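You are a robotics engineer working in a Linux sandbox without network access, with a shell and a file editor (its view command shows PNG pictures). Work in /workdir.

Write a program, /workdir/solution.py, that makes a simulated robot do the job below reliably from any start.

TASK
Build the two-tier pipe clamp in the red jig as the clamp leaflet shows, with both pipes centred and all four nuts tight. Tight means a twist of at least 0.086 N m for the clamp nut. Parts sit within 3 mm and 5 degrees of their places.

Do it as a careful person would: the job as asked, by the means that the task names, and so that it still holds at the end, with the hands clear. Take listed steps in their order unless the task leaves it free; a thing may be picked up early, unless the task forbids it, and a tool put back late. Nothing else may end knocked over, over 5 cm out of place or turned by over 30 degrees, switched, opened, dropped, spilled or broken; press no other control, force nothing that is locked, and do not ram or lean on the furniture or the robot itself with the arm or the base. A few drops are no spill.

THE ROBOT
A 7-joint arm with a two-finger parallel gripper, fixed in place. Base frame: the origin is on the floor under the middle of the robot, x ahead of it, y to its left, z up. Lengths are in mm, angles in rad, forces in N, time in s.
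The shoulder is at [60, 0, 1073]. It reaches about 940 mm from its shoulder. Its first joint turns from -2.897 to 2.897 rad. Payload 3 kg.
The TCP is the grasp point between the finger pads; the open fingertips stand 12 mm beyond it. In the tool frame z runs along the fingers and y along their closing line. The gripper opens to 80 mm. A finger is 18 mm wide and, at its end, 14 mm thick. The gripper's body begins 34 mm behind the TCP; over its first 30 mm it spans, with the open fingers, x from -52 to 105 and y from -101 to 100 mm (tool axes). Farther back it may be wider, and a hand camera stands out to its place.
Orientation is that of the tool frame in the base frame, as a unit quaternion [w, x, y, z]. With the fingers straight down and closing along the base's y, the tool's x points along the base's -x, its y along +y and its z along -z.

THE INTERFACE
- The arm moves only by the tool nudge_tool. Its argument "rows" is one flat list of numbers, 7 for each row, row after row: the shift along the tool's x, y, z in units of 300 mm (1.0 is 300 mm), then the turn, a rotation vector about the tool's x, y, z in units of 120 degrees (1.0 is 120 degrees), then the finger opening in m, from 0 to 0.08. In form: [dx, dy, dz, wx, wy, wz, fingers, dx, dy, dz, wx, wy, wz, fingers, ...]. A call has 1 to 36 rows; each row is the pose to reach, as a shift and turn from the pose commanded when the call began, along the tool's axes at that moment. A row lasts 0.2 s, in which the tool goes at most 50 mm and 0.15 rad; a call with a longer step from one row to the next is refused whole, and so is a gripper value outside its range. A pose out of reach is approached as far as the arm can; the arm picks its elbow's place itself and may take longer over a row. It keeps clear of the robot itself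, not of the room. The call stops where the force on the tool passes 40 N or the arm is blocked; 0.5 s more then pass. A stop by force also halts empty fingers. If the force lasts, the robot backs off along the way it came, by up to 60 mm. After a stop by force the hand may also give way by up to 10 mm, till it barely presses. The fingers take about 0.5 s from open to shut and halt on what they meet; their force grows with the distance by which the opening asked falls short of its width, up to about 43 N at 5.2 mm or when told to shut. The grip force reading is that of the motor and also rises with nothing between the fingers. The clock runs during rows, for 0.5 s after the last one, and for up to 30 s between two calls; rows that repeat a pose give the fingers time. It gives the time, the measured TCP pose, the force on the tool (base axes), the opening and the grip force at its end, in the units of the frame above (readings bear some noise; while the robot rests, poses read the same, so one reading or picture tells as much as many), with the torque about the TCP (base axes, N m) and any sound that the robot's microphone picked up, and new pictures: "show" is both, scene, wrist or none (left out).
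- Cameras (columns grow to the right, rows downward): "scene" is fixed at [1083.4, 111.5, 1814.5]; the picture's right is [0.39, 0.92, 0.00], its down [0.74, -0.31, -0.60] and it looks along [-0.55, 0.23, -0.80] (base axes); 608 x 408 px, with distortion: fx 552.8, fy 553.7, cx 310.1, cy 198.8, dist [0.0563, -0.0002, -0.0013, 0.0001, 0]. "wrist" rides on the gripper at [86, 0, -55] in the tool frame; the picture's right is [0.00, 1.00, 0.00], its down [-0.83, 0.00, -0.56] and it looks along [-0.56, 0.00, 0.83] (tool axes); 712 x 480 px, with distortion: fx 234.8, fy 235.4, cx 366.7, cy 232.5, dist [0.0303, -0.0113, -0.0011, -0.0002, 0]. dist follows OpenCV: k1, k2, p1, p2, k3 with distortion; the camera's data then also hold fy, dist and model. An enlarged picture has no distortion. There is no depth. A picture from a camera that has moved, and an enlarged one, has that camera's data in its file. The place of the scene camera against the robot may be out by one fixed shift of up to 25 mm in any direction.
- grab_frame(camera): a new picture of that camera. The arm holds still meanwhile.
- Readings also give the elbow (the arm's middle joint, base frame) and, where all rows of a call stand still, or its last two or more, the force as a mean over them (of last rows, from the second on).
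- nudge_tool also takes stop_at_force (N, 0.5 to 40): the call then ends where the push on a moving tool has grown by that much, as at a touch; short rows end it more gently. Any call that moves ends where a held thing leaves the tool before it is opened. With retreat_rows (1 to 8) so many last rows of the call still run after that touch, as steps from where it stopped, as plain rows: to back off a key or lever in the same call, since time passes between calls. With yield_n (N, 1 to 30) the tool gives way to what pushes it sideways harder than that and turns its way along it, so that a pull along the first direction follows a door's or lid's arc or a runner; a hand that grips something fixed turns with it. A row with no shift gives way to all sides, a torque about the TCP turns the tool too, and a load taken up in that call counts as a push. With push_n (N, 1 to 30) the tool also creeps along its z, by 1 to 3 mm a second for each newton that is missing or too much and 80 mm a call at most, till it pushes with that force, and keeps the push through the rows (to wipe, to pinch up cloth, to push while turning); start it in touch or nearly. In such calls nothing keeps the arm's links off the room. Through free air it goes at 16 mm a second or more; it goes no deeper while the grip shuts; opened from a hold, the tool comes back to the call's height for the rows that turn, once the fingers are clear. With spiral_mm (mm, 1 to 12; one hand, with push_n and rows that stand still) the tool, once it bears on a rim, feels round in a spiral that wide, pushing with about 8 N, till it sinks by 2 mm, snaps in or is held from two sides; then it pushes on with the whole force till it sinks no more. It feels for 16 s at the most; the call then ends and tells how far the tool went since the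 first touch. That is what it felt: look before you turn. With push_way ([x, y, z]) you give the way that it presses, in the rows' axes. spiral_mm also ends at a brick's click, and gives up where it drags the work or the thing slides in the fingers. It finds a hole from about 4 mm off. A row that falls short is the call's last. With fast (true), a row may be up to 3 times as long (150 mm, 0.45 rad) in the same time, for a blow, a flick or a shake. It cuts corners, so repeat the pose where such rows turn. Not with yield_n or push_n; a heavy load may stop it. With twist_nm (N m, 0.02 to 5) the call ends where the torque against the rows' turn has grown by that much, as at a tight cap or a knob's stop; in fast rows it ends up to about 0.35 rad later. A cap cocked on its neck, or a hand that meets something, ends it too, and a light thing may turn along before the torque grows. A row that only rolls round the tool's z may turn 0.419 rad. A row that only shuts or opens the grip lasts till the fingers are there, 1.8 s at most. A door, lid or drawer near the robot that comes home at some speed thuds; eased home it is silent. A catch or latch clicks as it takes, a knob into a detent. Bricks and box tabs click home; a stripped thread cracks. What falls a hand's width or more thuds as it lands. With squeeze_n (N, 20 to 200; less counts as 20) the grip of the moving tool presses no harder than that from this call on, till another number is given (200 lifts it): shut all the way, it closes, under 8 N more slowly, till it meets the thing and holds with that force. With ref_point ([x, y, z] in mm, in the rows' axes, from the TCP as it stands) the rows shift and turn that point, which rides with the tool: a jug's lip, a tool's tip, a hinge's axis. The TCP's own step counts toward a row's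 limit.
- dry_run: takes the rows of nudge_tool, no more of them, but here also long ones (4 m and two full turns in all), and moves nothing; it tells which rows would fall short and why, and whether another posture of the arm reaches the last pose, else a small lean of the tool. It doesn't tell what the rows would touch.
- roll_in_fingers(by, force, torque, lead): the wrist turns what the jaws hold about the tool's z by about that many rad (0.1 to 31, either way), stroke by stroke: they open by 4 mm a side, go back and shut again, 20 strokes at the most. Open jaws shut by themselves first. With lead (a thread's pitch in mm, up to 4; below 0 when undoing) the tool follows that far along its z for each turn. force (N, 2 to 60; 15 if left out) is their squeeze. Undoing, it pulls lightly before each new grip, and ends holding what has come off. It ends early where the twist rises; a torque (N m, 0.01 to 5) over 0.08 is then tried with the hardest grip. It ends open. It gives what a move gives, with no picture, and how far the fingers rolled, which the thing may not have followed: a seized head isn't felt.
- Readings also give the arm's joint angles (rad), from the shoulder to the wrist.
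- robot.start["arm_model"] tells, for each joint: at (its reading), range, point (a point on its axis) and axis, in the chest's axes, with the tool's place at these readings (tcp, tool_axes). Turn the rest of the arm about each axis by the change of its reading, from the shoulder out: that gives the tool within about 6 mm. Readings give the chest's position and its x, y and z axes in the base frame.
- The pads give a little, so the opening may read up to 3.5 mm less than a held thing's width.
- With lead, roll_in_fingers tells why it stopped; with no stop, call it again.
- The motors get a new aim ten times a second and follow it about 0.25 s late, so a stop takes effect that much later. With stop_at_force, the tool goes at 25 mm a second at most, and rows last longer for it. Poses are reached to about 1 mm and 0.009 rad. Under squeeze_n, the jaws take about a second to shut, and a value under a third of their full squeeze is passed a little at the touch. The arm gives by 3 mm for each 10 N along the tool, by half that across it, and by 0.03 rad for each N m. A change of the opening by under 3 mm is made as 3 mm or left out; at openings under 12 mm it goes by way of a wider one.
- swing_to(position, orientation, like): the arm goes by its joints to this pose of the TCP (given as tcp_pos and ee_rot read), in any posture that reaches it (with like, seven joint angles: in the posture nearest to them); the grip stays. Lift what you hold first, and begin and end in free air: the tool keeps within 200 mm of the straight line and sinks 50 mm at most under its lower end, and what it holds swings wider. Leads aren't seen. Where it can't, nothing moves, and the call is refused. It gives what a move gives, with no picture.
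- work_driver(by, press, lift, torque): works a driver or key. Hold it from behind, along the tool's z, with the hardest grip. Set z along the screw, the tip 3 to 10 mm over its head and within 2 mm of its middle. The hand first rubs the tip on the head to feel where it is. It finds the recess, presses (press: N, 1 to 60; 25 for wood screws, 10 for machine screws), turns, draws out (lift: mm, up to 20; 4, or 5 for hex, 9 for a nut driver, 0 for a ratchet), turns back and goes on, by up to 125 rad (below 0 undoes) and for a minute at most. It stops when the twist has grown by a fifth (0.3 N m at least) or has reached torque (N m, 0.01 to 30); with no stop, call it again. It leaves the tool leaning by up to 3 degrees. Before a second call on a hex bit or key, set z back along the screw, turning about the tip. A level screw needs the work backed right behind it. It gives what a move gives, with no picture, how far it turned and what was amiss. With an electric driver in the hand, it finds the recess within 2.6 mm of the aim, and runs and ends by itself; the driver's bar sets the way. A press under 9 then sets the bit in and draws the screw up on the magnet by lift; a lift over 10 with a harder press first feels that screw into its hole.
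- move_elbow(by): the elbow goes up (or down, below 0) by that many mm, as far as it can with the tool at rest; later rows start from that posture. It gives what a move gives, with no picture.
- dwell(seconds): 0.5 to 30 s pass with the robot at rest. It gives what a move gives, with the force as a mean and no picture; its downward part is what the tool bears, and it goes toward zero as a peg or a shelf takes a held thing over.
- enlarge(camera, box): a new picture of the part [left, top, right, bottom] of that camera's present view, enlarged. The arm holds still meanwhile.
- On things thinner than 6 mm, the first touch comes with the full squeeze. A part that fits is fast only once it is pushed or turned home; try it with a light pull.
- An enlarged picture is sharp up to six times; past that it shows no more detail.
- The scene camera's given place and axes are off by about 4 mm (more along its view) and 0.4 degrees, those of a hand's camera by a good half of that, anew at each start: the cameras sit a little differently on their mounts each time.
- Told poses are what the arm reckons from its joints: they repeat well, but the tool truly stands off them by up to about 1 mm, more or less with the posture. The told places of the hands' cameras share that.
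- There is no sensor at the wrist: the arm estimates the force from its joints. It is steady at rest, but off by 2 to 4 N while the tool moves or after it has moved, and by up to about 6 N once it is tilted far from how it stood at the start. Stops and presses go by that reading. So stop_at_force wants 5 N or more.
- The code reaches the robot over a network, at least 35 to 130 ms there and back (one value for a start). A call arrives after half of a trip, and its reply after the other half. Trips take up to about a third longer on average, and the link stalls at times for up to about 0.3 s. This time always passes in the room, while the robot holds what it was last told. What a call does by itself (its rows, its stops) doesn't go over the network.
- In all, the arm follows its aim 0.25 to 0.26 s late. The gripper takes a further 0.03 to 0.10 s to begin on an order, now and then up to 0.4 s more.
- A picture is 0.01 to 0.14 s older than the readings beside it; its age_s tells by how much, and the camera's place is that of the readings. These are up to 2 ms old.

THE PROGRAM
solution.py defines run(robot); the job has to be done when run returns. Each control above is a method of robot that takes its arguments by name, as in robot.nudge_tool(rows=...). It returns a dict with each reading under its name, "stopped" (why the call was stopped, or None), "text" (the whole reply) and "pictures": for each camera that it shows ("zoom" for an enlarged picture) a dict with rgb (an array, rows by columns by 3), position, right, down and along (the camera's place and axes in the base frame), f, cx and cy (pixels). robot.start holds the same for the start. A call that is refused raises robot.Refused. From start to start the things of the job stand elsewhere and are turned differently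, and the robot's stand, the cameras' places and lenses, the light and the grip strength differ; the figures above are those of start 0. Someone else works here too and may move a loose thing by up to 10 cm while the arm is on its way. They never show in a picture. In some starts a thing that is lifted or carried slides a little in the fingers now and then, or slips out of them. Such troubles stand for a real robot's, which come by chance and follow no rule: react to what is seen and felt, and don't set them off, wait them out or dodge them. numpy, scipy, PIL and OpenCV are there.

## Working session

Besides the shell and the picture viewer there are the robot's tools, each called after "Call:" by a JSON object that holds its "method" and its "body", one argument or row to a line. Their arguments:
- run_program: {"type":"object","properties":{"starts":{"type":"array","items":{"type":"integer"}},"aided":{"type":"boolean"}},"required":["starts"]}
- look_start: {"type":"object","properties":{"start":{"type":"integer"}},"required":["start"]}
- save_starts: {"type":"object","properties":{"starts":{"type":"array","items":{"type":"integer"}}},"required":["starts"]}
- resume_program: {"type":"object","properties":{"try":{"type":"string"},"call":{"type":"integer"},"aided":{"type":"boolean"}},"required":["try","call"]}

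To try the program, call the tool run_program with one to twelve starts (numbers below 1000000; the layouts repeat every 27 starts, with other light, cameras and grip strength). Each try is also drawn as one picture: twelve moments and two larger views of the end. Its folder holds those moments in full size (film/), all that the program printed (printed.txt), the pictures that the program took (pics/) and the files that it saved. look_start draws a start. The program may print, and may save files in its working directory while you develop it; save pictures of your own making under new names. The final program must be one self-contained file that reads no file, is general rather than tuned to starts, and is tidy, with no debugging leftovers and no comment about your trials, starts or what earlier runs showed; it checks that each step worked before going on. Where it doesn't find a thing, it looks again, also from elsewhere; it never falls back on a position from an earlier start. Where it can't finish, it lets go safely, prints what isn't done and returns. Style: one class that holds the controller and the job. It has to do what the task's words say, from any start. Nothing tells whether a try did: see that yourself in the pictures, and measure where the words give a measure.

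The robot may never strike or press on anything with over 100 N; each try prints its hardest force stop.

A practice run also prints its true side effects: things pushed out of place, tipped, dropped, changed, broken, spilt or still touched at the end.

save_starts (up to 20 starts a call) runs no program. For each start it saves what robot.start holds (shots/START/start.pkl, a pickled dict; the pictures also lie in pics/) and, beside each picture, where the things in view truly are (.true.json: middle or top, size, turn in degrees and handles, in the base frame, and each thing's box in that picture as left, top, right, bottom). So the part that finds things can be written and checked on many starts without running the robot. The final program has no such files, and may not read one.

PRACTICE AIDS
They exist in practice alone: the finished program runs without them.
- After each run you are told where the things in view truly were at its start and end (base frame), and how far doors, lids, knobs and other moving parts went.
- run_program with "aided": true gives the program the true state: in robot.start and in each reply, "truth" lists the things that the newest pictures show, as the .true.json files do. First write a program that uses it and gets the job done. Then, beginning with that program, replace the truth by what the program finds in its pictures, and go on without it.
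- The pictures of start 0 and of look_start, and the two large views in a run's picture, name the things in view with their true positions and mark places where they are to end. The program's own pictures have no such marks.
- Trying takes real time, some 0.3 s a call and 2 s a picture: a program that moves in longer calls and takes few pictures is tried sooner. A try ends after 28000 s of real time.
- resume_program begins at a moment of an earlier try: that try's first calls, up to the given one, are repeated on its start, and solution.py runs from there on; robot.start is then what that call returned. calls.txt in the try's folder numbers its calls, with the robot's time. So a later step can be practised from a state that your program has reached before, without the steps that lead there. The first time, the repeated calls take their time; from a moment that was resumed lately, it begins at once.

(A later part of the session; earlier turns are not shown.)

```bash
cd /workdir && cat dev/mk.sh && ls dev tmp | head -150
```

```text
#!/bin/bash
# mk.sh final | dev [modefile]
cd /workdir; cat src/*.py > solution.py
if [ "$1" != final ]; then cat dev/tail.py $2 >> solution.py; fi
python3 -c "import solution" && wc -l solution.py
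dev:
base.py
collect.py
common.py
contact.py
det1.py
det2.py
det3.py
draw.py
ed.py
evs.py
exp.py
exp1.py
exp2.py
exp2h.py
exp3.py
exp4.py
fake.py
fingercal.py
fitgeo.py
flip.py
geo.py
lg.sh
m_dry.py
m_faults.py
m_faults2.py
m_first.py
m_jig.py
m_lastpipe.py
m_nuts.py
m_recheck.py
m_res150.py
m_survey.py
margins.py
mk.sh
mont.py
nuts.py
plans.py
refit.py
show.py
showv.py
t1.py
t2.py
t3.py
t4.py
t5.py
t6.py
t7.py
t8.py
tail.py
tmp6.py
truthrel.py
vs.py
why.py

tmp:
a.png
b.png
cal.pkl
det.pkl
e1.py
e2.py
e30.py
e31.py
f1.txt
final_028.py
final_032.py
lib.py
lib0.py
m0.png
m12.png
m18.png
m24.png
m6.png
mkres.py
o1
o2
pc.npy
pipechecks.pkl
rolls.pkl
screen.pkl
src_028
src_032
t.py
t1.py
t10.py
t11.py
t12.py
t13.py
t14.py
t15.py
t2.py
t20.py
t21.py
t22.py
t23.py
t24.py
t25.py
t26.py
t3.py
t4.py
t5.py
t6.py
t7.py
t8.py
t9.py
tints.pkl
```

```bash
cd /workdir && cat src/f_job.py
```

```text
class ClampBuilder:
    """Drives the arm and does the job. A step that goes wrong raises RuntimeError and is tried anew."""

    def __init__(self, robot):
        self.robot = robot
        self.read(robot.start)
        self.aim, self.opening = self.tool, WIDE_OPEN
        self.shoulder = np.add(robot.start["chest position"], robot.start["arm_model"]["point"][0])
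        self.wide = make_view(robot.start["pictures"]["wrist"])
        self.mount, self.correction = inverse(self.tool) @ self.wide.told, np.eye(4)
        self.jig = self.board = self.clamp = self.clutter = self.held = self.pipe_hold = None
        self.loose, self.supports, self.built = [], [], []
        self.spoilt_grasps, self.unreachable, self.doubts = [], [], []

    # ------------------------------------------------------------ moving

    def read(self, reply):
        w, *xyz = reply["ee_rot"]
        self.reply, self.tool = reply, pose(reply["tcp_pos"], Rotation.from_quat([*xyz, w]).as_matrix())
        return reply["stopped"]

    def bearing(self, point):
        return np.arctan2(*(point - self.shoulder)[1::-1])

    def wrist_turn(self, tool):
        """How far the last joint stands from its middle, roughly."""
        return wrap(yaw_of(tool[:3, :3] @ DOWN) - self.bearing(tool[:3, 3]) - np.pi / 4)

    def wrist_pose(self, position, wrist_turn, lean=(0, 0, 0)):
        return hand_pose(position, wrist_turn + self.bearing(position) + np.pi / 4, lean)

    def strain(self, tool):
        """A cost that grows toward the limits of the arm, where it is OUT_OF_REACH."""
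        x, y, z = local(tool, self.shoulder)
        stretch = np.hypot(z + WRIST_BACK, np.hypot(x, y) - WRIST_SIDE)
        wrist_out = norm((apply(tool, -WRIST_BACK * Z) - self.shoulder)[:2])
        spare = np.array([(718 - stretch) / 25, (2.7 - abs(self.wrist_turn(tool))) / 0.4, (wrist_out - 235) / 55])
        refusals = sum(np.exp(-norm(np.divide(apart(tool, other), (20, 0.12))) ** 2) for other in self.unreachable)
        return np.sum(2 * np.maximum(1 - spare, 0) + 100 * np.maximum(0.2 - spare, 0)) + OUT_OF_REACH * refusals

    def effort(self, tool):
        return self.strain(tool) + 0.3 * abs(self.wrist_turn(tool) - self.wrist_turn(self.aim))

    def between(self, a, b, step=45.0):
        """Poses along the straight way from a to b, with the wrist turning the way its range allows."""
        ends = [(tool[:3, 3], self.wrist_turn(tool), turn_vector(swing(Z, -tool[:3, 2]))) for tool in (a, b)]
        for rows in count(int(apart(a, b)[0] / step) + 1):
            path = [self.wrist_pose(*(p + (q - p) * row / rows for p, q in zip(*ends))) for row in range(rows + 1)]
            if all(apart(*pair)[1] < 0.147 for pair in zip(path, path[1:])):
                return path[1:]

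    def path_through(self, stops, step=45.0):
        legs = [(a, b) for a, b in zip((self.aim, *stops), stops) if not np.allclose(a, b)]
        return [tool for leg in legs for tool in self.between(*leg, step)] or [self.aim]

    def rows(self, path):
        """The poses as rows for the robot; a turn is counted on past a half turn."""
        rows, turned = [], np.zeros(3)
        for step in inverse(self.aim) @ np.array(path):
            short = turn_vector(step[:3, :3])
            ways = np.array([short, short - 2 * np.pi * unit(short)])
            turned = ways[norm(ways - turned).argmin()]
            rows += np.r_[step[:3, 3] / 300, turned / np.radians(120), self.opening / 1000].tolist()
        return rows

    def can_follow(self, *stops):
        path = self.path_through(stops)
        return "fall short" not in self.robot.dry_run(rows=self.rows(path[::-1 - len(path) // 36][::-1]))["text"]

    def send(self, path, **options):
        """Runs along the poses; tells why it stopped early, if it did."""
        for first in range(0, len(path), 20):
            stretch = path[first:first + 20]
            stopped = self.read(self.robot.nudge_tool(rows=self.rows(stretch), **options))
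            if not stopped and "push_n" not in options and apart(self.tool, stretch[-1])[0] > 2:
                self.read(self.robot.dwell(seconds=0.8))
            if stopped or "push_n" in options or np.any(apart(self.tool, stretch[-1]) > np.array((5, 0.05))):
                self.aim = self.tool
                return stopped or "the arm fell short"
            self.aim = stretch[-1]
        return None

    def move(self, *stops):
        stopped = self.send(self.path_through(stops))
        if stopped:
            raise RuntimeError(stopped)

    def move_exactly(self, target):
        self.move(target)
        for _ in range(3):
            if np.all(apart(self.tool, target) < np.array((0.4, 0.006))):
                break
            self.move(target @ inverse(self.tool) @ self.aim)

    def feel_way(self, target, force=8.0):
        """Moves gently till the target or a touch; tells by how much the hand stayed short."""
        self.send(self.between(self.aim, target, 5.0), stop_at_force=force)
        return max(local(self.tool, target[:3, 3])[2], 0.0)

    def set_fingers(self, opening, **options):
        self.opening = opening
        self.send([self.aim], **options)

    def arm_points(self, tool, *openings):
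        """Points on the hand, with the fingers at these openings, and under the end of the forearm."""
        back = apply(tool, -WRIST_BACK * Z)
        axis = unit(np.cross(tool[:3, 2], self.shoulder - back))
        wrist = back + WRIST_SIDE * np.cross(axis, tool[:3, 2])
        bulges = [0, 70 * axis, -70 * axis, 70 * unit(self.shoulder - wrist)]
        return np.vstack([apply(tool, hand_shape(round(opening)).points) for opening in openings]
                         + [wrist + bulge + WRIST_UNDERSIDE for bulge in bulges])

    def outline(self, tool):
        """Points on the arm and on what it holds."""
        if self.held is None:
            return self.arm_points(tool, self.opening)
        load = apply(tool @ self.held.frame, self.held.shape.edges[:, :3])
        return np.vstack([self.arm_points(tool, self.held.width), load])

    def raised(self, tool):
        """The pose, lifted till the hand and its load pass over everything on the board, and kept within reach."""
        top = max(corners(thing.shape, thing.frame)[:, 2].max() for thing in self.things())
        tool = shifted(tool, Z * max(top + 18 - self.outline(tool)[:, 2].min(), 0))
        inward = turn(Z * self.bearing(tool[:3, 3])) @ -X
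        return min((shifted(tool, inward * back) for back in range(0, 60, 5)), key=lambda at: self.strain(at) > EASY)

    def routes(self, target):
        """Ways up and across to above the target; those on which the hand turns with the most room come first."""
        if self.board is None:
            return [[]]
        up, over = self.raised(self.aim), self.raised(target)
        middle = np.r_[self.board.frame[:2, 3], max(up[2, 3], over[2, 3])]
        routes = [[up, over]] + [[up, *(self.raised(self.carried(end, place)) for end in (up, over)), over]
                                 for place in (up[:3, 3], over[:3, 3], middle)]

        def risk(route):
            path = [tool for leg in zip(route, route[1:]) for tool in self.between(*leg)[::2]]
            return max(self.intrusion(self.outline(tool)) + self.strain(tool) for tool in path) // 5

        return sorted(routes, key=risk)

    def travel(self, target, *onward):
        """Goes to the target if the arm can get there, and from there to the onward poses; tells whether it did."""
        route = next((route for route in self.routes(target) if self.can_follow(*route, target, *onward)), None)
        if route is None:
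            self.unreachable.append(onward[0] if onward else target)
        elif self.intrusion(self.outline(target)) == 0:
            self.move(*route, target)
        else:
            self.move(*route)
            if self.feel_way(target, 10.0) > 4:
                raise RuntimeError("the hand met something beside the board")
        return route is not None

    def retreat(self):
        """Lifts the hand, toward one side if the arm cannot go straight up."""
        ways = [self.raised(shifted(self.aim, (x, y, 0))) for x, y in product((0, 50, -50), repeat=2)]
        self.send(self.path_through([next(filter(self.can_follow, ways), ways[0])], 20))

    def unwind(self):
        """Turns the last joint back from an end of its range, where the hand's pose does not tell which end it is."""
        turned = self.reply["joint angles"][-1] + np.pi / 4
        if abs(turned) > 2.2:
            self.send([self.aim @ pose(rotation=turn(Z * -np.sign(turned) * row * np.pi / 24)) for row in range(1, 9)])

    def swing_round(self, bearing, height):
        """Goes by the joints to an easy posture, with the elbow up and the wrist in the middle of its range."""
        tool = self.wrist_pose(self.shoulder * (1, 1, 0) + turn(Z * bearing) @ (480, 0, height), 0)
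        orientation = np.roll(Rotation.from_matrix(tool[:3, :3]).as_quat(), 1)
        with suppress(self.robot.Refused):
            self.read(self.robot.swing_to(position=tool[:3, 3].tolist(), orientation=orientation.tolist(),
                                          like=[bearing, 0, 0, 2.3, 0, 1, -np.pi / 4]))
        self.aim, self.unreachable = self.tool, []

    def carried(self, tool, position):
        """The same pose of the wrist at another place."""
        return pose(position, turn(Z * (self.bearing(position) - self.bearing(tool[:3, 3]))) @ tool[:3, :3])

    # ------------------------------------------------------------ keeping clear

    def assembly(self, without=None):
        steps = [step for step in self.built if step is not without]
        return [self.jig] + [thing_at(step.shape, self.clamp @ step.frame) for step in steps]

    def things(self):
        return [self.board] + self.assembly() + self.loose + self.supports

    def ground(self, point):
        """The height of the board or the bench under a point."""
        on_board = np.all(np.abs(local(self.board.frame, point)[:2]) < BOARD.half[:2])
        return self.board.frame[2, 3] + BOARD.half[2] * (1 if on_board else -1)

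    def intrusion(self, points):
        """How deep the points reach into the space that unknown things may fill."""
        if self.clutter is None:
            return 0.0
        within = local(self.board.frame, points)
        cells = np.clip((within[:, :2] + MAP_HALF) / CELL, 0, np.array(self.clutter.shape[::-1]) - 1).astype(int)
        heights = self.clutter[cells[:, 1], cells[:, 0]]
        return np.max((heights + 5 - within[:, 2] - BOARD.half[2]) * (heights > 0), initial=0.0)

    def crowding(self, points, things):
        """A cost that grows as the points near things, and steeply where they reach into one."""
        near = np.append(gaps(points, things), min(points[:, 2].min() - self.board.frame[2, 3] + BOARD.half[2], 8))
        intrusion = self.intrusion(points)
        return (np.sum(3 / np.maximum(near, 0.5) - 3 / 8 + 10 * np.maximum(0.5 - near, 0))
                + intrusion * (0.2 + intrusion / 150))

    # ------------------------------------------------------------ looking

    def whole_view(self, camera):
        picture = self.robot.grab_frame(camera=camera)["pictures"][camera]
        return make_view(picture, self.correction, self.wide.cast) if camera == "wrist" else make_view(picture)

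    def look(self, points, screens=()):
        """An enlarged picture of the hand camera that takes in the points."""
        self.wide.camera, size = self.tool @ self.mount @ self.correction, self.wide.size
        pixels = np.clip(project(self.wide, points), 0, size)
        low, high = pixels.min(axis=0), pixels.max(axis=0)
        span = size * np.clip(max((high - low) / size), 1 / 6, 1)
        corner = np.clip((low + high - span) / 2, 0, size - span)
        reply = self.robot.enlarge(camera="wrist", box=np.r_[corner, corner + span].astype(int).tolist())
        view = make_view(reply["pictures"]["zoom"], self.correction, self.wide.cast)
        view.screens = [*hand_screens(self.tool, self.reply["finger_gap"]), *screens]
        return view

    def look_at(self, shape, frame, margin=8.0, screens=()):
        return self.look(corners(shape, frame, margin), screens)

    def view_from_above(self, point, distance=300.0, headings=np.arange(12) * np.pi / 6, wanted=-Z):
        """Points the camera at a place, as nearly along the wanted line as the arm and the surroundings allow."""
        outward, options = turn(Z * self.bearing(point)) @ X, []
        for heading, lean, slant in product(headings, np.arange(-1, 5) * 0.2, (0, 0.15, 0.3, -0.15, -0.3)):
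            rotation = swing(-Z, wanted) @ hand_pose(point, heading, np.cross(outward, Z) * lean)[:3, :3]
            sight, rotation = unit(rotation[:, 2] + slant * outward), rotation @ turn(Y * 0.22)
            tool = pose(point - distance * sight - rotation @ self.mount[:3, 3], rotation)
            if -0.32 < sight @ rotation[:, 0] < -0.12 and self.strain(tool) < EASY:
                cost = 10 * norm(sight - wanted) + self.effort(tool) + 0.1 * self.intrusion(self.outline(tool))
                options.append((cost, tool))
        if not any(self.travel(tool) for _, tool in sorted(options, key=itemgetter(0))[:12]):
            raise RuntimeError("no view of that place is within reach")

    def view_pipe(self, step, again):
        """Brings the camera over a laid pipe, or aslant to the near side once the finished clamp hides it."""
        middle, across = apply(self.clamp, step.frame[:3, 3]), yaw_of(self.clamp) + np.array((1, -1)) * np.pi / 2
        if self.is_built():
            away = min(across, key=lambda heading: abs(wrap(heading - self.bearing(middle))))
            self.view_from_above(middle, 280, [away], unit(turn(Z * away) @ (1 + 0.25 * again, 0, -1)))
        else:
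            self.view_from_above(middle, 220 if again else 180, across + 0.4 * again)

    def calibrate_camera(self):
        """Learns how the camera sits on the hand from where it sees the fingers."""
        self.set_fingers(WIDE_OPEN)
        for _ in range(4):
            view = self.look(apply(self.tool, CORNERS * (14, 62, 16)))
            view.screens = []
            guesses = [self.tool @ pose(shift) for shift in product((0, -4, 4), (0, -3, 3), (0, -4, 4, -8, 8))]
            seen, match = best_fit(view, finger_marks(), guesses, slack=(5, 5, 5, 0.002, 0.002, 0.002))
            if match > 0.6:
                self.correction = inverse(view.told) @ self.tool @ inverse(seen) @ view.camera
                return
            self.move(self.wrist_pose(self.aim[:3, 3] + 10 * Z, wrap(self.wrist_turn(self.aim) + 0.8, 4.0)))
        raise RuntimeError("the hand camera does not show the fingers")

    def find_jig(self):
        """Follows up red patches in both cameras, from one place of the hand after another."""
        home = self.aim[:3, 3]
        for bearing in None, *sorted((-1.3, -0.65, 0, 0.65, 1.3), key=lambda other: abs(other - self.bearing(home))):
< truncated lines 270-621 >
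...tep):
        """Grips a part, checks its width between the fingers and lifts it."""
        grasp = self.approach(part, step)
        self.opening = grasp.opening
        self.spoilt_grasps.append(grasp.tool)
        self.move_exactly(grasp.tool @ pose(Z * -min(part.shape.half[2] + 10, 22)))
        if self.feel_way(grasp.tool @ inverse(self.tool) @ self.aim) > 2.5:
            self.move(grasp.tool @ pose(Z * -STAND_OFF))
            raise RuntimeError(f"the hand met something on its way to the {part.shape.name}")
        self.set_fingers(0.0)
        if not -4 < self.reply["finger_gap"] - grasp.width < 2 + 20 * norm(np.cross(grasp.tool[:3, 1], grasp.across)):
            self.set_fingers(grasp.opening)
            raise RuntimeError(f"the fingers missed the {part.shape.name}")
        self.spoilt_grasps.pop()
        self.forget(part)
        grasp.tool = self.tool
        self.held = Record(shape=part.shape, frame=held_pose(grasp, part.frame), width=grasp.width, taken_at=self.tool)
        self.move(shifted(self.aim, 12 * Z), self.raised(shifted(self.aim, 12 * Z)))

    def let_go(self):
        """Opens the fingers just clear of the held part; tells where it was."""
        frame = self.tool @ self.held.frame
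        self.set_fingers(min(self.held.width + RELEASE, WIDE_OPEN))
        self.held = None
        return frame

    def set_down(self, step):
        """Lays the held part on a free spot, from where it can be taken in a better way."""
        for _ in range(10):
            target = self.plan_setting_down(step)
            if self.travel(shifted(target, 12 * Z), target, self.raised(target)):
                break
        else:
            raise RuntimeError(f"the arm reaches no place to lay the {step.shape.name} down")
        self.feel_way(target, 6.0)
        frame = levelled(upright(step.shape, self.let_go()))
        over_ground = underside(step.shape, frame) - self.ground(frame[:3, 3])
        drop = gaps(hull(step.shape, frame), self.things(), over_ground).min()
        self.loose.append(thing_at(step.shape, shifted(frame, -drop * Z)))

    def hover(self, step):
        """Holds the part right over its place, measuring both; gives the plan, or None if the grip will not do."""
        top, measured = STUD_PLATE.half[2] if self.built else JIG.half[2] - IN_JIG[2, 3], False
        for _ in range(6):
            plan = self.plan_fitting(step, self.held.frame, self.held.width)
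            if plan is None:
                return None
            seated = self.clamp @ plan.place @ inverse(self.held.frame)
            target = shifted(seated, Z * (top + 20 - underside(step.shape, step.frame)))
            if measured and np.all(apart(self.tool, target) < np.array((5, 0.06))):
                return plan
            measured = self.travel(target, seated, target)
            if measured and not self.measure_load():
                return None
            if measured and not self.measure_clamp() and not self.find_clamp():
                self.set_down(step)
                self.find_clamp()
                raise RuntimeError("the jig was no longer where it had been seen")
        return None

    def lower(self, step, plan):
        """Lowers the held part to where it is let go, feeling for the way in if it lands on a rim."""
        shape, entry = step.shape, entry_height(step)
        seated = self.clamp @ plan.place @ inverse(self.held.frame)
        self.move_exactly(shifted(seated, Z * (entry + 4)))
        target = shifted(seated, Z * (entry - 2 if shape is NUT else plan.fall))
        short = self.feel_way(target @ inverse(self.tool) @ self.aim, 6.0 if shape is NUT else 8.0)
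        caught = short > (1.5 if shape is STUD_PLATE else 2.5) and not self.is_empty()
        if caught and not shape.round and shape is not NUT:
            if self.tool[2, 3] - seated[2, 3] > entry - 3 or shape is STUD_PLATE:
                self.send([self.aim] * 2, push_n=8, spiral_mm=3, push_way=(-self.aim[2, :3]).tolist())
            if shape is not STUD_PLATE:
                self.feel_way(shifted(self.aim, Z * min(target[2, 3] - self.tool[2, 3], 0)), 12.0)
        highest = entry + 1.5 if shape is NUT else entry - 5 if goes_on_studs(shape) else 3.5
        if self.is_empty() or self.tool[2, 3] - seated[2, 3] > highest:
            raise RuntimeError(f"the {shape.name} did not go in")

    def seating(self, step):
        """Looks how a part sits: its offset along the clamp, or None if it is not in its place.
        If it is seen close to its place, it then counts as a loose part again."""
        shape = step.shape
        self.move(self.raised(shifted(self.aim, 30 * Z)))
        for again in (False, True):
            if shape.round:
                self.view_pipe(step, again)
            elif again:
                self.view_from_above(self.clamp[:3, 3], 200, yaw_of(self.aim[:3, :3] @ DOWN) + np.arange(1.5, 5, 0.5))
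            if not self.measure_clamp(thing_at(shape, self.clamp @ step.frame)):
                continue
            seat = self.clamp @ step.frame
            view = self.look_at(shape, seat, 12 + 16 * X * shape.round, self.assembly(step))
            guesses = [shifted(seat, Z * rise) for rise in range(5, 30, 5)]
            slides = [seat @ pose(X * x) for x in range(-24, 25, 3) if shape.round or abs(x) < 15]
            frame, match = best_fit(view, shape, slides, slack=STANDING) if shape.round else fit(view, shape, seat)
            if match < FAIR_FIT:
                free = refit(view, shape, frame, guesses + slides)
                frame, match = (frame, match) if shape.round and free[1] < CLEARLY_BETTER * match else free
            frame = upright(shape, frame)
            offset, slack = local(seat, frame[:3, 3]), (26 if shape.round else 2.5, 2.5, 2.5)
            if match > POOR_FIT and np.all(np.abs(offset) < slack) and apart(frame, seat)[1] < 0.06:
                return offset[0]
            if again and match > FAIR_FIT and not self.explained(shape, frame):
                self.loose.append(thing_at(shape, frame))
        return None

    def end_hold(self, step, offset):
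        """The leaning pose in which the hand takes a pipe by an end, best by the one that stands out."""
        holds = {side: self.clamp @ step.frame @ hand_pose((side * (step.shape.half[0] + max(side * offset, 0)), 0, 2),
                                                           np.arccos(side), Y * side * 0.85) for side in (1, -1)}
        return holds[min(holds, key=lambda side: self.effort(holds[side]) - side * offset / 4)]

    def plan_slide(self, step, offset):
        """Where the hand takes a pipe and how it slides it, to undo as much of an offset as there is room for."""
        covered = step.shape is THICK_PIPE and self.is_built()
        hold, along = self.end_hold(step, offset) if covered else self.clamp @ self.pipe_hold, self.clamp[:3, 0]
        hand, things = self.arm_points(hold, self.opening, self.opening - RELEASE), self.assembly(step)
        low, high = (side * next((x for x in range(30) if gaps(hand + side * (x + 1) * along, things).min() < 0.5), 30)
                     for side in (-1, 1))
        stroke = np.clip(offset, low - high - 1, high - low + 1)
        start = np.clip(np.clip(0, low + stroke, high + stroke), low, high)
        return shifted(hold, start * along), -stroke * along

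    def centre_pipe(self, step, tolerances):
        """Slides a pipe along its grooves till it is seen centred; tells whether it is."""
        opening = 2 * step.shape.half[1] + RELEASE
        for tolerance in tolerances:
            offset = self.seating(step)
            if offset is None or abs(offset) < tolerance:
                return offset is not None
            self.opening = opening
            grip, stroke = self.plan_slide(step, offset)
            if self.travel(self.raised(grip), grip) and self.feel_way(grip) < 2.5:
                self.set_fingers(0.0)
                with suppress(RuntimeError):
                    self.move_exactly(shifted(self.tool, stroke))
                self.set_fingers(opening)
        return False

    def release(self, step):
        """Lets the part go and tells whether it sits in its place."""
        self.let_go()
        if not step.shape.round:
            return self.seating(step) is not None
        self.pipe_hold = inverse(self.clamp) @ self.tool
        return self.centre_pipe(step, (0.8, 1.0, 1.2, 1.5, 2.0))

    def roll(self, angle, torque):
        """Turns the nut in strokes and lets it go, unless it has come off; tells why it stopped and after what turn."""
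        stopped = self.read(self.robot.roll_in_fingers(by=angle, lead=np.sign(angle) * THREAD_PITCH, torque=torque))
        rolled = self.reply.get("fingers rolled", 0)
        self.aim, self.opening, self.held = self.tool, self.reply["finger_gap"], None
        if stopped and "come off" in stopped:
            self.opening, self.held = 0.0, Record(shape=NUT, frame=NUT_GRIP, width=NUT_WIDTH, taken_at=self.tool)
        elif self.opening < NUT_WIDTH + 3:
            self.set_fingers(NUT_WIDTH + RELEASE)
        self.unwind()
        return stopped, rolled

    def feel_for_nut(self):
        self.set_fingers(0.0)
        gap = self.reply["finger_gap"]
        self.set_fingers(NUT_WIDTH + RELEASE)
        if gap < NUT_WIDTH - 3:
            raise RuntimeError("the nut has fallen off its stud")

    def follow_nut(self, step, expected):
        """Sets the open fingers plumb round the nut on its stud; tells how far the nut is above its seat."""
        seat, pads = apply(self.clamp, step.frame[:3, 3]), self.tool @ NUT_GRIP
        flats = turn(Z * yaw_of(pads))
        view = self.look_at(NUT, pose(seat + 2 * Z, flats), 10)
        guesses = [pose((x, y, seat[2] + rise), flats) for x, y, _ in (seat, pads[:3, 3]) for rise in range(0, 9, 2)]
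        seen, match = best_fit(view, NUT, guesses, slack=(2, 2, 10, 0.01, 0.01, 0.3), reaches=fit_reaches(NUT))
        x, y, z = seen[:3, 3] if match > FAIR_FIT else seat + expected * Z
        self.move(*(pose((x, y, height), flats) @ inverse(NUT_GRIP) for height in (pads[2, 3], max(z, seat[2]))))
        if match <= FAIR_FIT:
            self.feel_for_nut()
        return z - seat[2]

    def return_to_nut(self, nut, step):
        """Goes back to a nut that is on its stud already; lifting it might lift the whole clamp."""
        self.forget(nut)
        headings = yaw_of(nut.frame) + np.pi / 2 + np.arange(6) * NUT.period
        if not self.travel(min((hand_pose(nut.frame[:3, 3] + 30 * Z, way) for way in headings), key=self.effort)):
            raise RuntimeError("the arm cannot reach the nut on its stud")
        self.set_fingers(NUT_WIDTH + RELEASE)
        self.measure_clamp(nut)
        self.follow_nut(step, 0)

    def screw_down(self, step):
        """Runs the nut down till it is seen on its plate and twice withstands the full torque, or all that the
        fingers can give. A nut that does not get there is taken off again."""
        rise, down, tightenings, jams = entry_height(step), False, 0, 0
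        for _ in range(9):
            stopped, rolled = self.roll(5 * np.pi, NUT_TORQUE)
            tight = "torque" in stopped if stopped else down
            rise = self.follow_nut(step, rise - THREAD_PITCH * rolled / (2 * np.pi))
            down = rise < 3
            tightenings, jams = (tightenings + down, jams + (not down)) if tight else (0, 0)
            if tightenings == 2:
                self.feel_for_nut()
                return
            if jams == 3:
                break
        for _ in range(3):
            if self.held is None:
                self.roll(-5 * np.pi, 2 * NUT_TORQUE)
        raise RuntimeError("the nut did not run down its stud")

    # ------------------------------------------------------------ the job

    def try_step(self, step):
        """Takes a part, fits it and checks it, going on from whatever the hand holds."""
        def over_its_place(frame):
            return norm((frame - self.clamp @ step.frame)[:2, 3]) < 9

        if self.held is not None and self.is_empty():
            may_sit = over_its_place(self.let_go()) and not step.shape.round and step.shape is not NUT
            if may_sit and self.seating(step) is not None:
                return
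        if self.held is None:
            part = self.choose(step)
            if part.shape is NUT and over_its_place(part.frame):
                self.return_to_nut(part, step)
                self.screw_down(step)
                return
            self.take(part, step)
            self.measure_load()
        plan = self.hover(step)
        if plan is None:
            self.set_down(step)
            raise RuntimeError(f"the {step.shape.name} could not be fitted as it was held")
        self.lower(step, plan)
        if step.shape is NUT:
            self.screw_down(step)
        elif not self.release(step):
            raise RuntimeError(f"the {step.shape.name} does not sit in its place")

    def do_step(self, step):
        self.spoilt_grasps = []
        for tries_left in reversed(range(12)):
            try:
                self.try_step(step)
                self.built.append(step)
                return
            except (RuntimeError, self.robot.Refused) as trouble:
                if not tries_left:
                    raise
                print(f"Going for the {step.shape.name} again: {str(trouble).split(';')[0]}.")
            self.retreat()

    def check_pipes(self):
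        """Centres a pipe again if it has crept along its grooves while the nuts went on."""
        astray = [step.shape.name for step in STEPS
                  if step.shape.round and not self.centre_pipe(step, (1.6, 1.6, 2.0, 2.5, 2.5))]
        if astray:
            raise RuntimeError(f"the last look does not show the {' and the '.join(astray)} centred")

    def withdraw(self):
        """Lays down what is still held and takes the hand clear."""
        if self.held is not None:
            self.set_down(STEPS[len(self.built)])
        if self.board is not None:
            self.move(self.raised(self.aim), self.raised(shifted(self.raised(self.aim), 80 * Z)))

    def build(self):
        try:
            self.calibrate_camera()
            self.find_jig()
            self.place_clamp(self.jig.frame @ IN_JIG)
            self.survey()
            for step in STEPS:
                self.do_step(step)
            self.check_pipes()
            print("The clamp is built and its four nuts are tight.")
        except (RuntimeError, self.robot.Refused) as trouble:
            left = ", ".join(step.shape.name for step in STEPS[len(self.built):])
            print(f"Stopped: {trouble}. Parts not fitted: {left or 'none'}.")
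        try:
            self.withdraw()
        except (RuntimeError, self.robot.Refused) as trouble:
            print(f"The hand is not clear: {trouble}.")


def run(robot):
    ClampBuilder(robot).build()
```

```bash
cd /workdir && sed -n 266,450p src/f_job.py
```

```text
    def find_jig(self):
        """Follows up red patches in both cameras, from one place of the hand after another."""
        home = self.aim[:3, 3]
        for bearing in None, *sorted((-1.3, -0.65, 0, 0.65, 1.3), key=lambda other: abs(other - self.bearing(home))):
            if bearing is not None:
                self.swing_round(bearing, home[2] + 30)
            for camera in ("scene", "wrist"):
                for patch in red_patches(self.whole_view(camera))[:2]:
                    with suppress(RuntimeError):
                        if norm((patch[:3, 3] - self.shoulder)[:2]) < 850 and self.confirm_jig(patch, home[2]):
                            return
        raise RuntimeError("the red jig is not to be seen")

    def confirm_jig(self, patch, least_height):
        across = yaw_of(patch) + np.array((1, -1)) * np.pi / 2
        self.view_from_above(patch[:3, 3], max(least_height + 90 - patch[2, 3], 380), across)
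        whole = self.whole_view("wrist")
        for rough in red_patches(whole)[:2]:
            view = self.look_at(JIG, rough, 25)
            guesses = [shifted(rough, (rough[:3, 3] - view.camera[:3, 3]) * share) for share in np.arange(-3, 4) * 0.04]
            frame, match = best_fit(view, JIG, guesses, slack=LEVEL, reaches=(6, 4, 3, 2, 1.2, 0.7, 0.5))
            board, board_match = board_around(whole, frame)
            if min(match, board_match) > FAIR_FIT:
                self.jig, self.board = thing_at(JIG, frame), thing_at(BOARD, board)
                if local(board, self.shoulder)[1] > 0:
                    self.board.frame = board @ pose(rotation=turn(Z * np.pi))
                return True
        return False

    def missing(self, shape, match=0.0):
        """How many more parts of a kind are needed than have been seen with this likeness."""
        needed = sum(step.shape is shape for step in STEPS[len(self.built):])
        return needed - sum(thing.shape is shape and thing.match > match for thing in self.loose)

    def rivals(self, shape, frame):
        """The known things that take up the room which a part in this pose would need."""
        core = apply(frame, shape.edges[:, :3] * ((0.8, 0.8, 1) if shape is STUD_PLATE else (0.8, 0.6, 0.5)))
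        return [thing for thing in self.loose + self.assembly()[2:]
                if np.mean(box_distance(local(thing.frame, core), 0, thing.shape.half) < 0) > 0.25]

    def explained(self, shape, frame, match=GOOD_FIT):
        return any(thing.match >= match for thing in self.rivals(shape, frame))

    def locate(self, view, shape, guess):
        """Fits a loose part. Nuts and pipes tell their distance poorly, so a pose on the ground is preferred."""
        frame, match = settle(view, shape, guess)
        if shape.round:
            lying = [at_height(view, levelled(lie), self.ground(lie[:3, 3]) + shape.half[2]) for lie in (guess, frame)]
            rest = best_fit(view, shape, [snap(view, shape, lie) for lie in lying], slack=STANDING)
            return rest if rest[1] > 0.75 * match else (frame, match)
        drop = min((underside(shape, frame) - self.ground(corner) for corner in corners(shape, frame)), key=abs)
        if shape is NUT and abs(drop) < 6.5:
            frame = at_height(view, frame, frame[2, 3] - drop)
        return frame, match

    def discover(self, view, shape, lie=np.eye(3), rise=0.0):
        """Adds the parts of one kind that a picture shows, each confirmed in a closer picture."""
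        bench = self.board.frame[2, 3] - BOARD.half[2]
        for guess in outline_matches(view, shape, bench + 7 + rise, lie):
            if self.explained(shape, guess) or not looks_like(view, shape, guess):
                continue
            frame, match = settle(view, shape, guess)
            frame = at_height(view, frame, guess[2, 3])
            if match < (POOR_FIT if shape is NUT else 0.2) or self.explained(shape, frame):
                continue
            close = self.look_at(shape, frame, 14, self.assembly())
            frame, match = self.locate(close, shape, frame)
            whole = in_picture(close, project(close, apply(frame, shape.edges[:, :3]))).mean() > 0.9
            rests = bench - 8 < underside(shape, frame) < self.ground(frame[:3, 3]) + 14 + 1.2 * rise
            needed = (FAIR_FIT + 0.08 * sum(norm(doubt - frame[:3, 3]) < 15 for doubt in self.doubts)
                      + self.intrusion(np.array([[*frame[:2, 3], bench]])) / 150)
            if match > needed and whole and rests and looks_like(close, shape, frame):
                if exposure(close, shape, frame) > 0.55 and not self.explained(shape, frame, match):
                    self.forget(*self.rivals(shape, frame))
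                    self.loose.append(thing_at(shape, frame, match))

    def forget(self, *parts):
        self.loose = [thing for thing in self.loose if all(thing is not part for part in parts)]

    def doubt(self, part):
        """Forgets a part, and asks for better evidence before believing in one there again."""
        self.forget(part)
        self.doubts.append(part.frame[:3, 3])

    def picture_of_area(self, point):
        along = yaw_of(self.board.frame) + np.array((1, -1)) * np.pi / 2
        self.view_from_above(point, headings=along)
        return self.look(point + CORNERS * (165, 122, 0) @ self.board.frame[:3, :3].T, self.assembly())

    def tour(self, points):
        """A picture of the area round each of the points that the camera can be brought over."""
        for point in points:
            with suppress(RuntimeError):
                yield point, self.picture_of_area(point)

    def areas(self, columns=(-290, 0, 290), rows=(115, -105)):
        return [apply(self.board.frame, (x, y, 0)) for turn_back, y in enumerate(rows)
                for x in columns[::-1 if turn_back % 2 else 1]]

    def survey(self):
        """Finds the parts, what they rest on, and what else stands around the board."""
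        views = []
        for _, view in self.tour(self.areas()):
            views.append(view)
            for shape in KINDS:
                if self.missing(shape, 0.6) > 0 or shape is NUT:
                    self.discover(view, shape)
            for lie in (LEANING, ON_SIDE) * (self.missing(NUT, 0.5) > 0):
                self.discover(view, NUT, lie)
        for thing in sorted(self.loose, key=lambda thing: thing.match):
            if self.missing(thing.shape) < 0 and thing.match < GOOD_FIT:
                self.forget(thing)
        for thing in self.loose:
            around = thing.frame[:3, 3] + CORNERS * (70, 70, 0) @ self.board.frame[:3, :3].T
            if not np.any([in_picture(view, project(view, around)) for view in views], axis=0).all():
                views += [view for _, view in self.tour([thing.frame[:3, 3]])]
        self.clutter = clutter_heights(views, self.board.frame, self.loose)
        self.note_supports()

    def note_supports(self):
        for thing in self.loose:
            base = pose((*thing.frame[:2, 3], self.ground(thing.frame[:3, 3])), turn(Z * yaw_of(thing.frame)))
            self.supports += [thing_at(block_shape("support", half), base @ pose(X * x))
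                              for x, half in SUPPORTS.get(thing.shape.name, ())]

    def search(self, shape):
        """Looks for the missing parts of a kind: first under the hand, then everywhere, however they may lie."""
        self.move(self.raised(self.aim))
        self.set_fingers(WIDE_OPEN)
        lies = (np.eye(3), LEANING, ON_SIDE) if shape is NUT else (np.eye(3),) if shape.long else (np.eye(3), ON_SIDE)
        near = np.r_[self.aim[:2, 3], self.board.frame[2, 3]]
        places = [near] + sorted(self.areas(), key=lambda point: norm(point - near))
        places += [self.jig.frame[:3, 3]] + self.areas((-400, -140, 140, 400), (-150, 0, 170))
        for point, view in self.tour(places):
            on_clamp = norm((point - self.jig.frame[:3, 3])[:2]) < 100
            for rise, lie in product((0, 20, 40, 60, 80, 105) if on_clamp else (0,), lies):
                self.discover(view, shape, lie, rise)
                if self.missing(shape) <= 0:
                    return

    def measure_clamp(self, *screens):
        """Measures the jig anew, or the stud plate once it is in; tells whether it is still where it was."""
        shape, frame = (STUD_PLATE, self.clamp) if self.built else (JIG, self.jig.frame)
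        screens = [*screens, *self.load(), *(thing for thing in self.assembly() if thing.shape is not shape)]
        top = apply(frame, CORNERS * (60, 32, 14) + Z * 38) if self.built else corners(JIG, frame, 4)
        view = self.look(top, screens)
        guesses = [shifted(frame, (x, y, 0)) for x, y in product((-4, 0, 4), repeat=2)]
        found, match = refit(view, shape, frame, guesses, slack=STANDING)
        if match > POOR_FIT:
            self.place_clamp(found if self.built else found @ IN_JIG)
            step = self.jig.frame[2, 3] - JIG.half[2] - BOARD.half[2] - self.board.frame[2, 3]
            self.board.frame = shifted(self.board.frame, Z * np.clip(step, -1, 1) / 5)
        return match > POOR_FIT

    def place_clamp(self, frame):
        self.clamp = levelled(frame)
        self.jig.frame = self.clamp @ inverse(IN_JIG)

    def load(self):
        return [] if self.held is None else [thing_at(self.held.shape, self.tool @ self.held.frame)]

    def find_clamp(self):
        """Finds the jig again, with what is built in it, after it has been moved."""
        before, ground = self.clamp, underside(JIG, self.jig.frame)
        for _, view in self.tour(apply(self.jig.frame, 80 * np.array([0 * X, Y, -Y, X, -X]))):
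            view.screens = view.screens[:2] + self.load()
            guesses = [guess @ IN_JIG for guess in outline_matches(view, JIG, ground, most=3)]
            if self.built:
                guesses += outline_matches(view, STUD_TIPS, underside(STUD_PLATE, before), most=3)
            for guess in [before] + guesses:
                turned = wrap(yaw_of(guess) - yaw_of(before), np.pi)
                self.place_clamp(pose(guess[:3, 3], turn(Z * turned) @ before[:3, :3]))
                if self.measure_clamp():
                    return True
            self.place_clamp(before)
        return False

    def measure_load(self):
        """Measures how the held part sits in the fingers. A pipe is seen too much from its end to tell a slide."""
        held = self.held
        view = self.look_at(held.shape, self.tool @ held.frame, 10)
        view.camera, view.screens = inverse(self.tool) @ view.camera, hand_screens(np.eye(4), held.width)
        step = 2 if held.shape is NUT else 4
        slips = product((0, -step, step, -2 * step, 2 * step), (0, step, 2 * step), (0, -0.2, 0.2))
        guesses = [pose((x, 0, z), turn(Y * pitch)) @ held.frame for x, z, pitch in slips]
```

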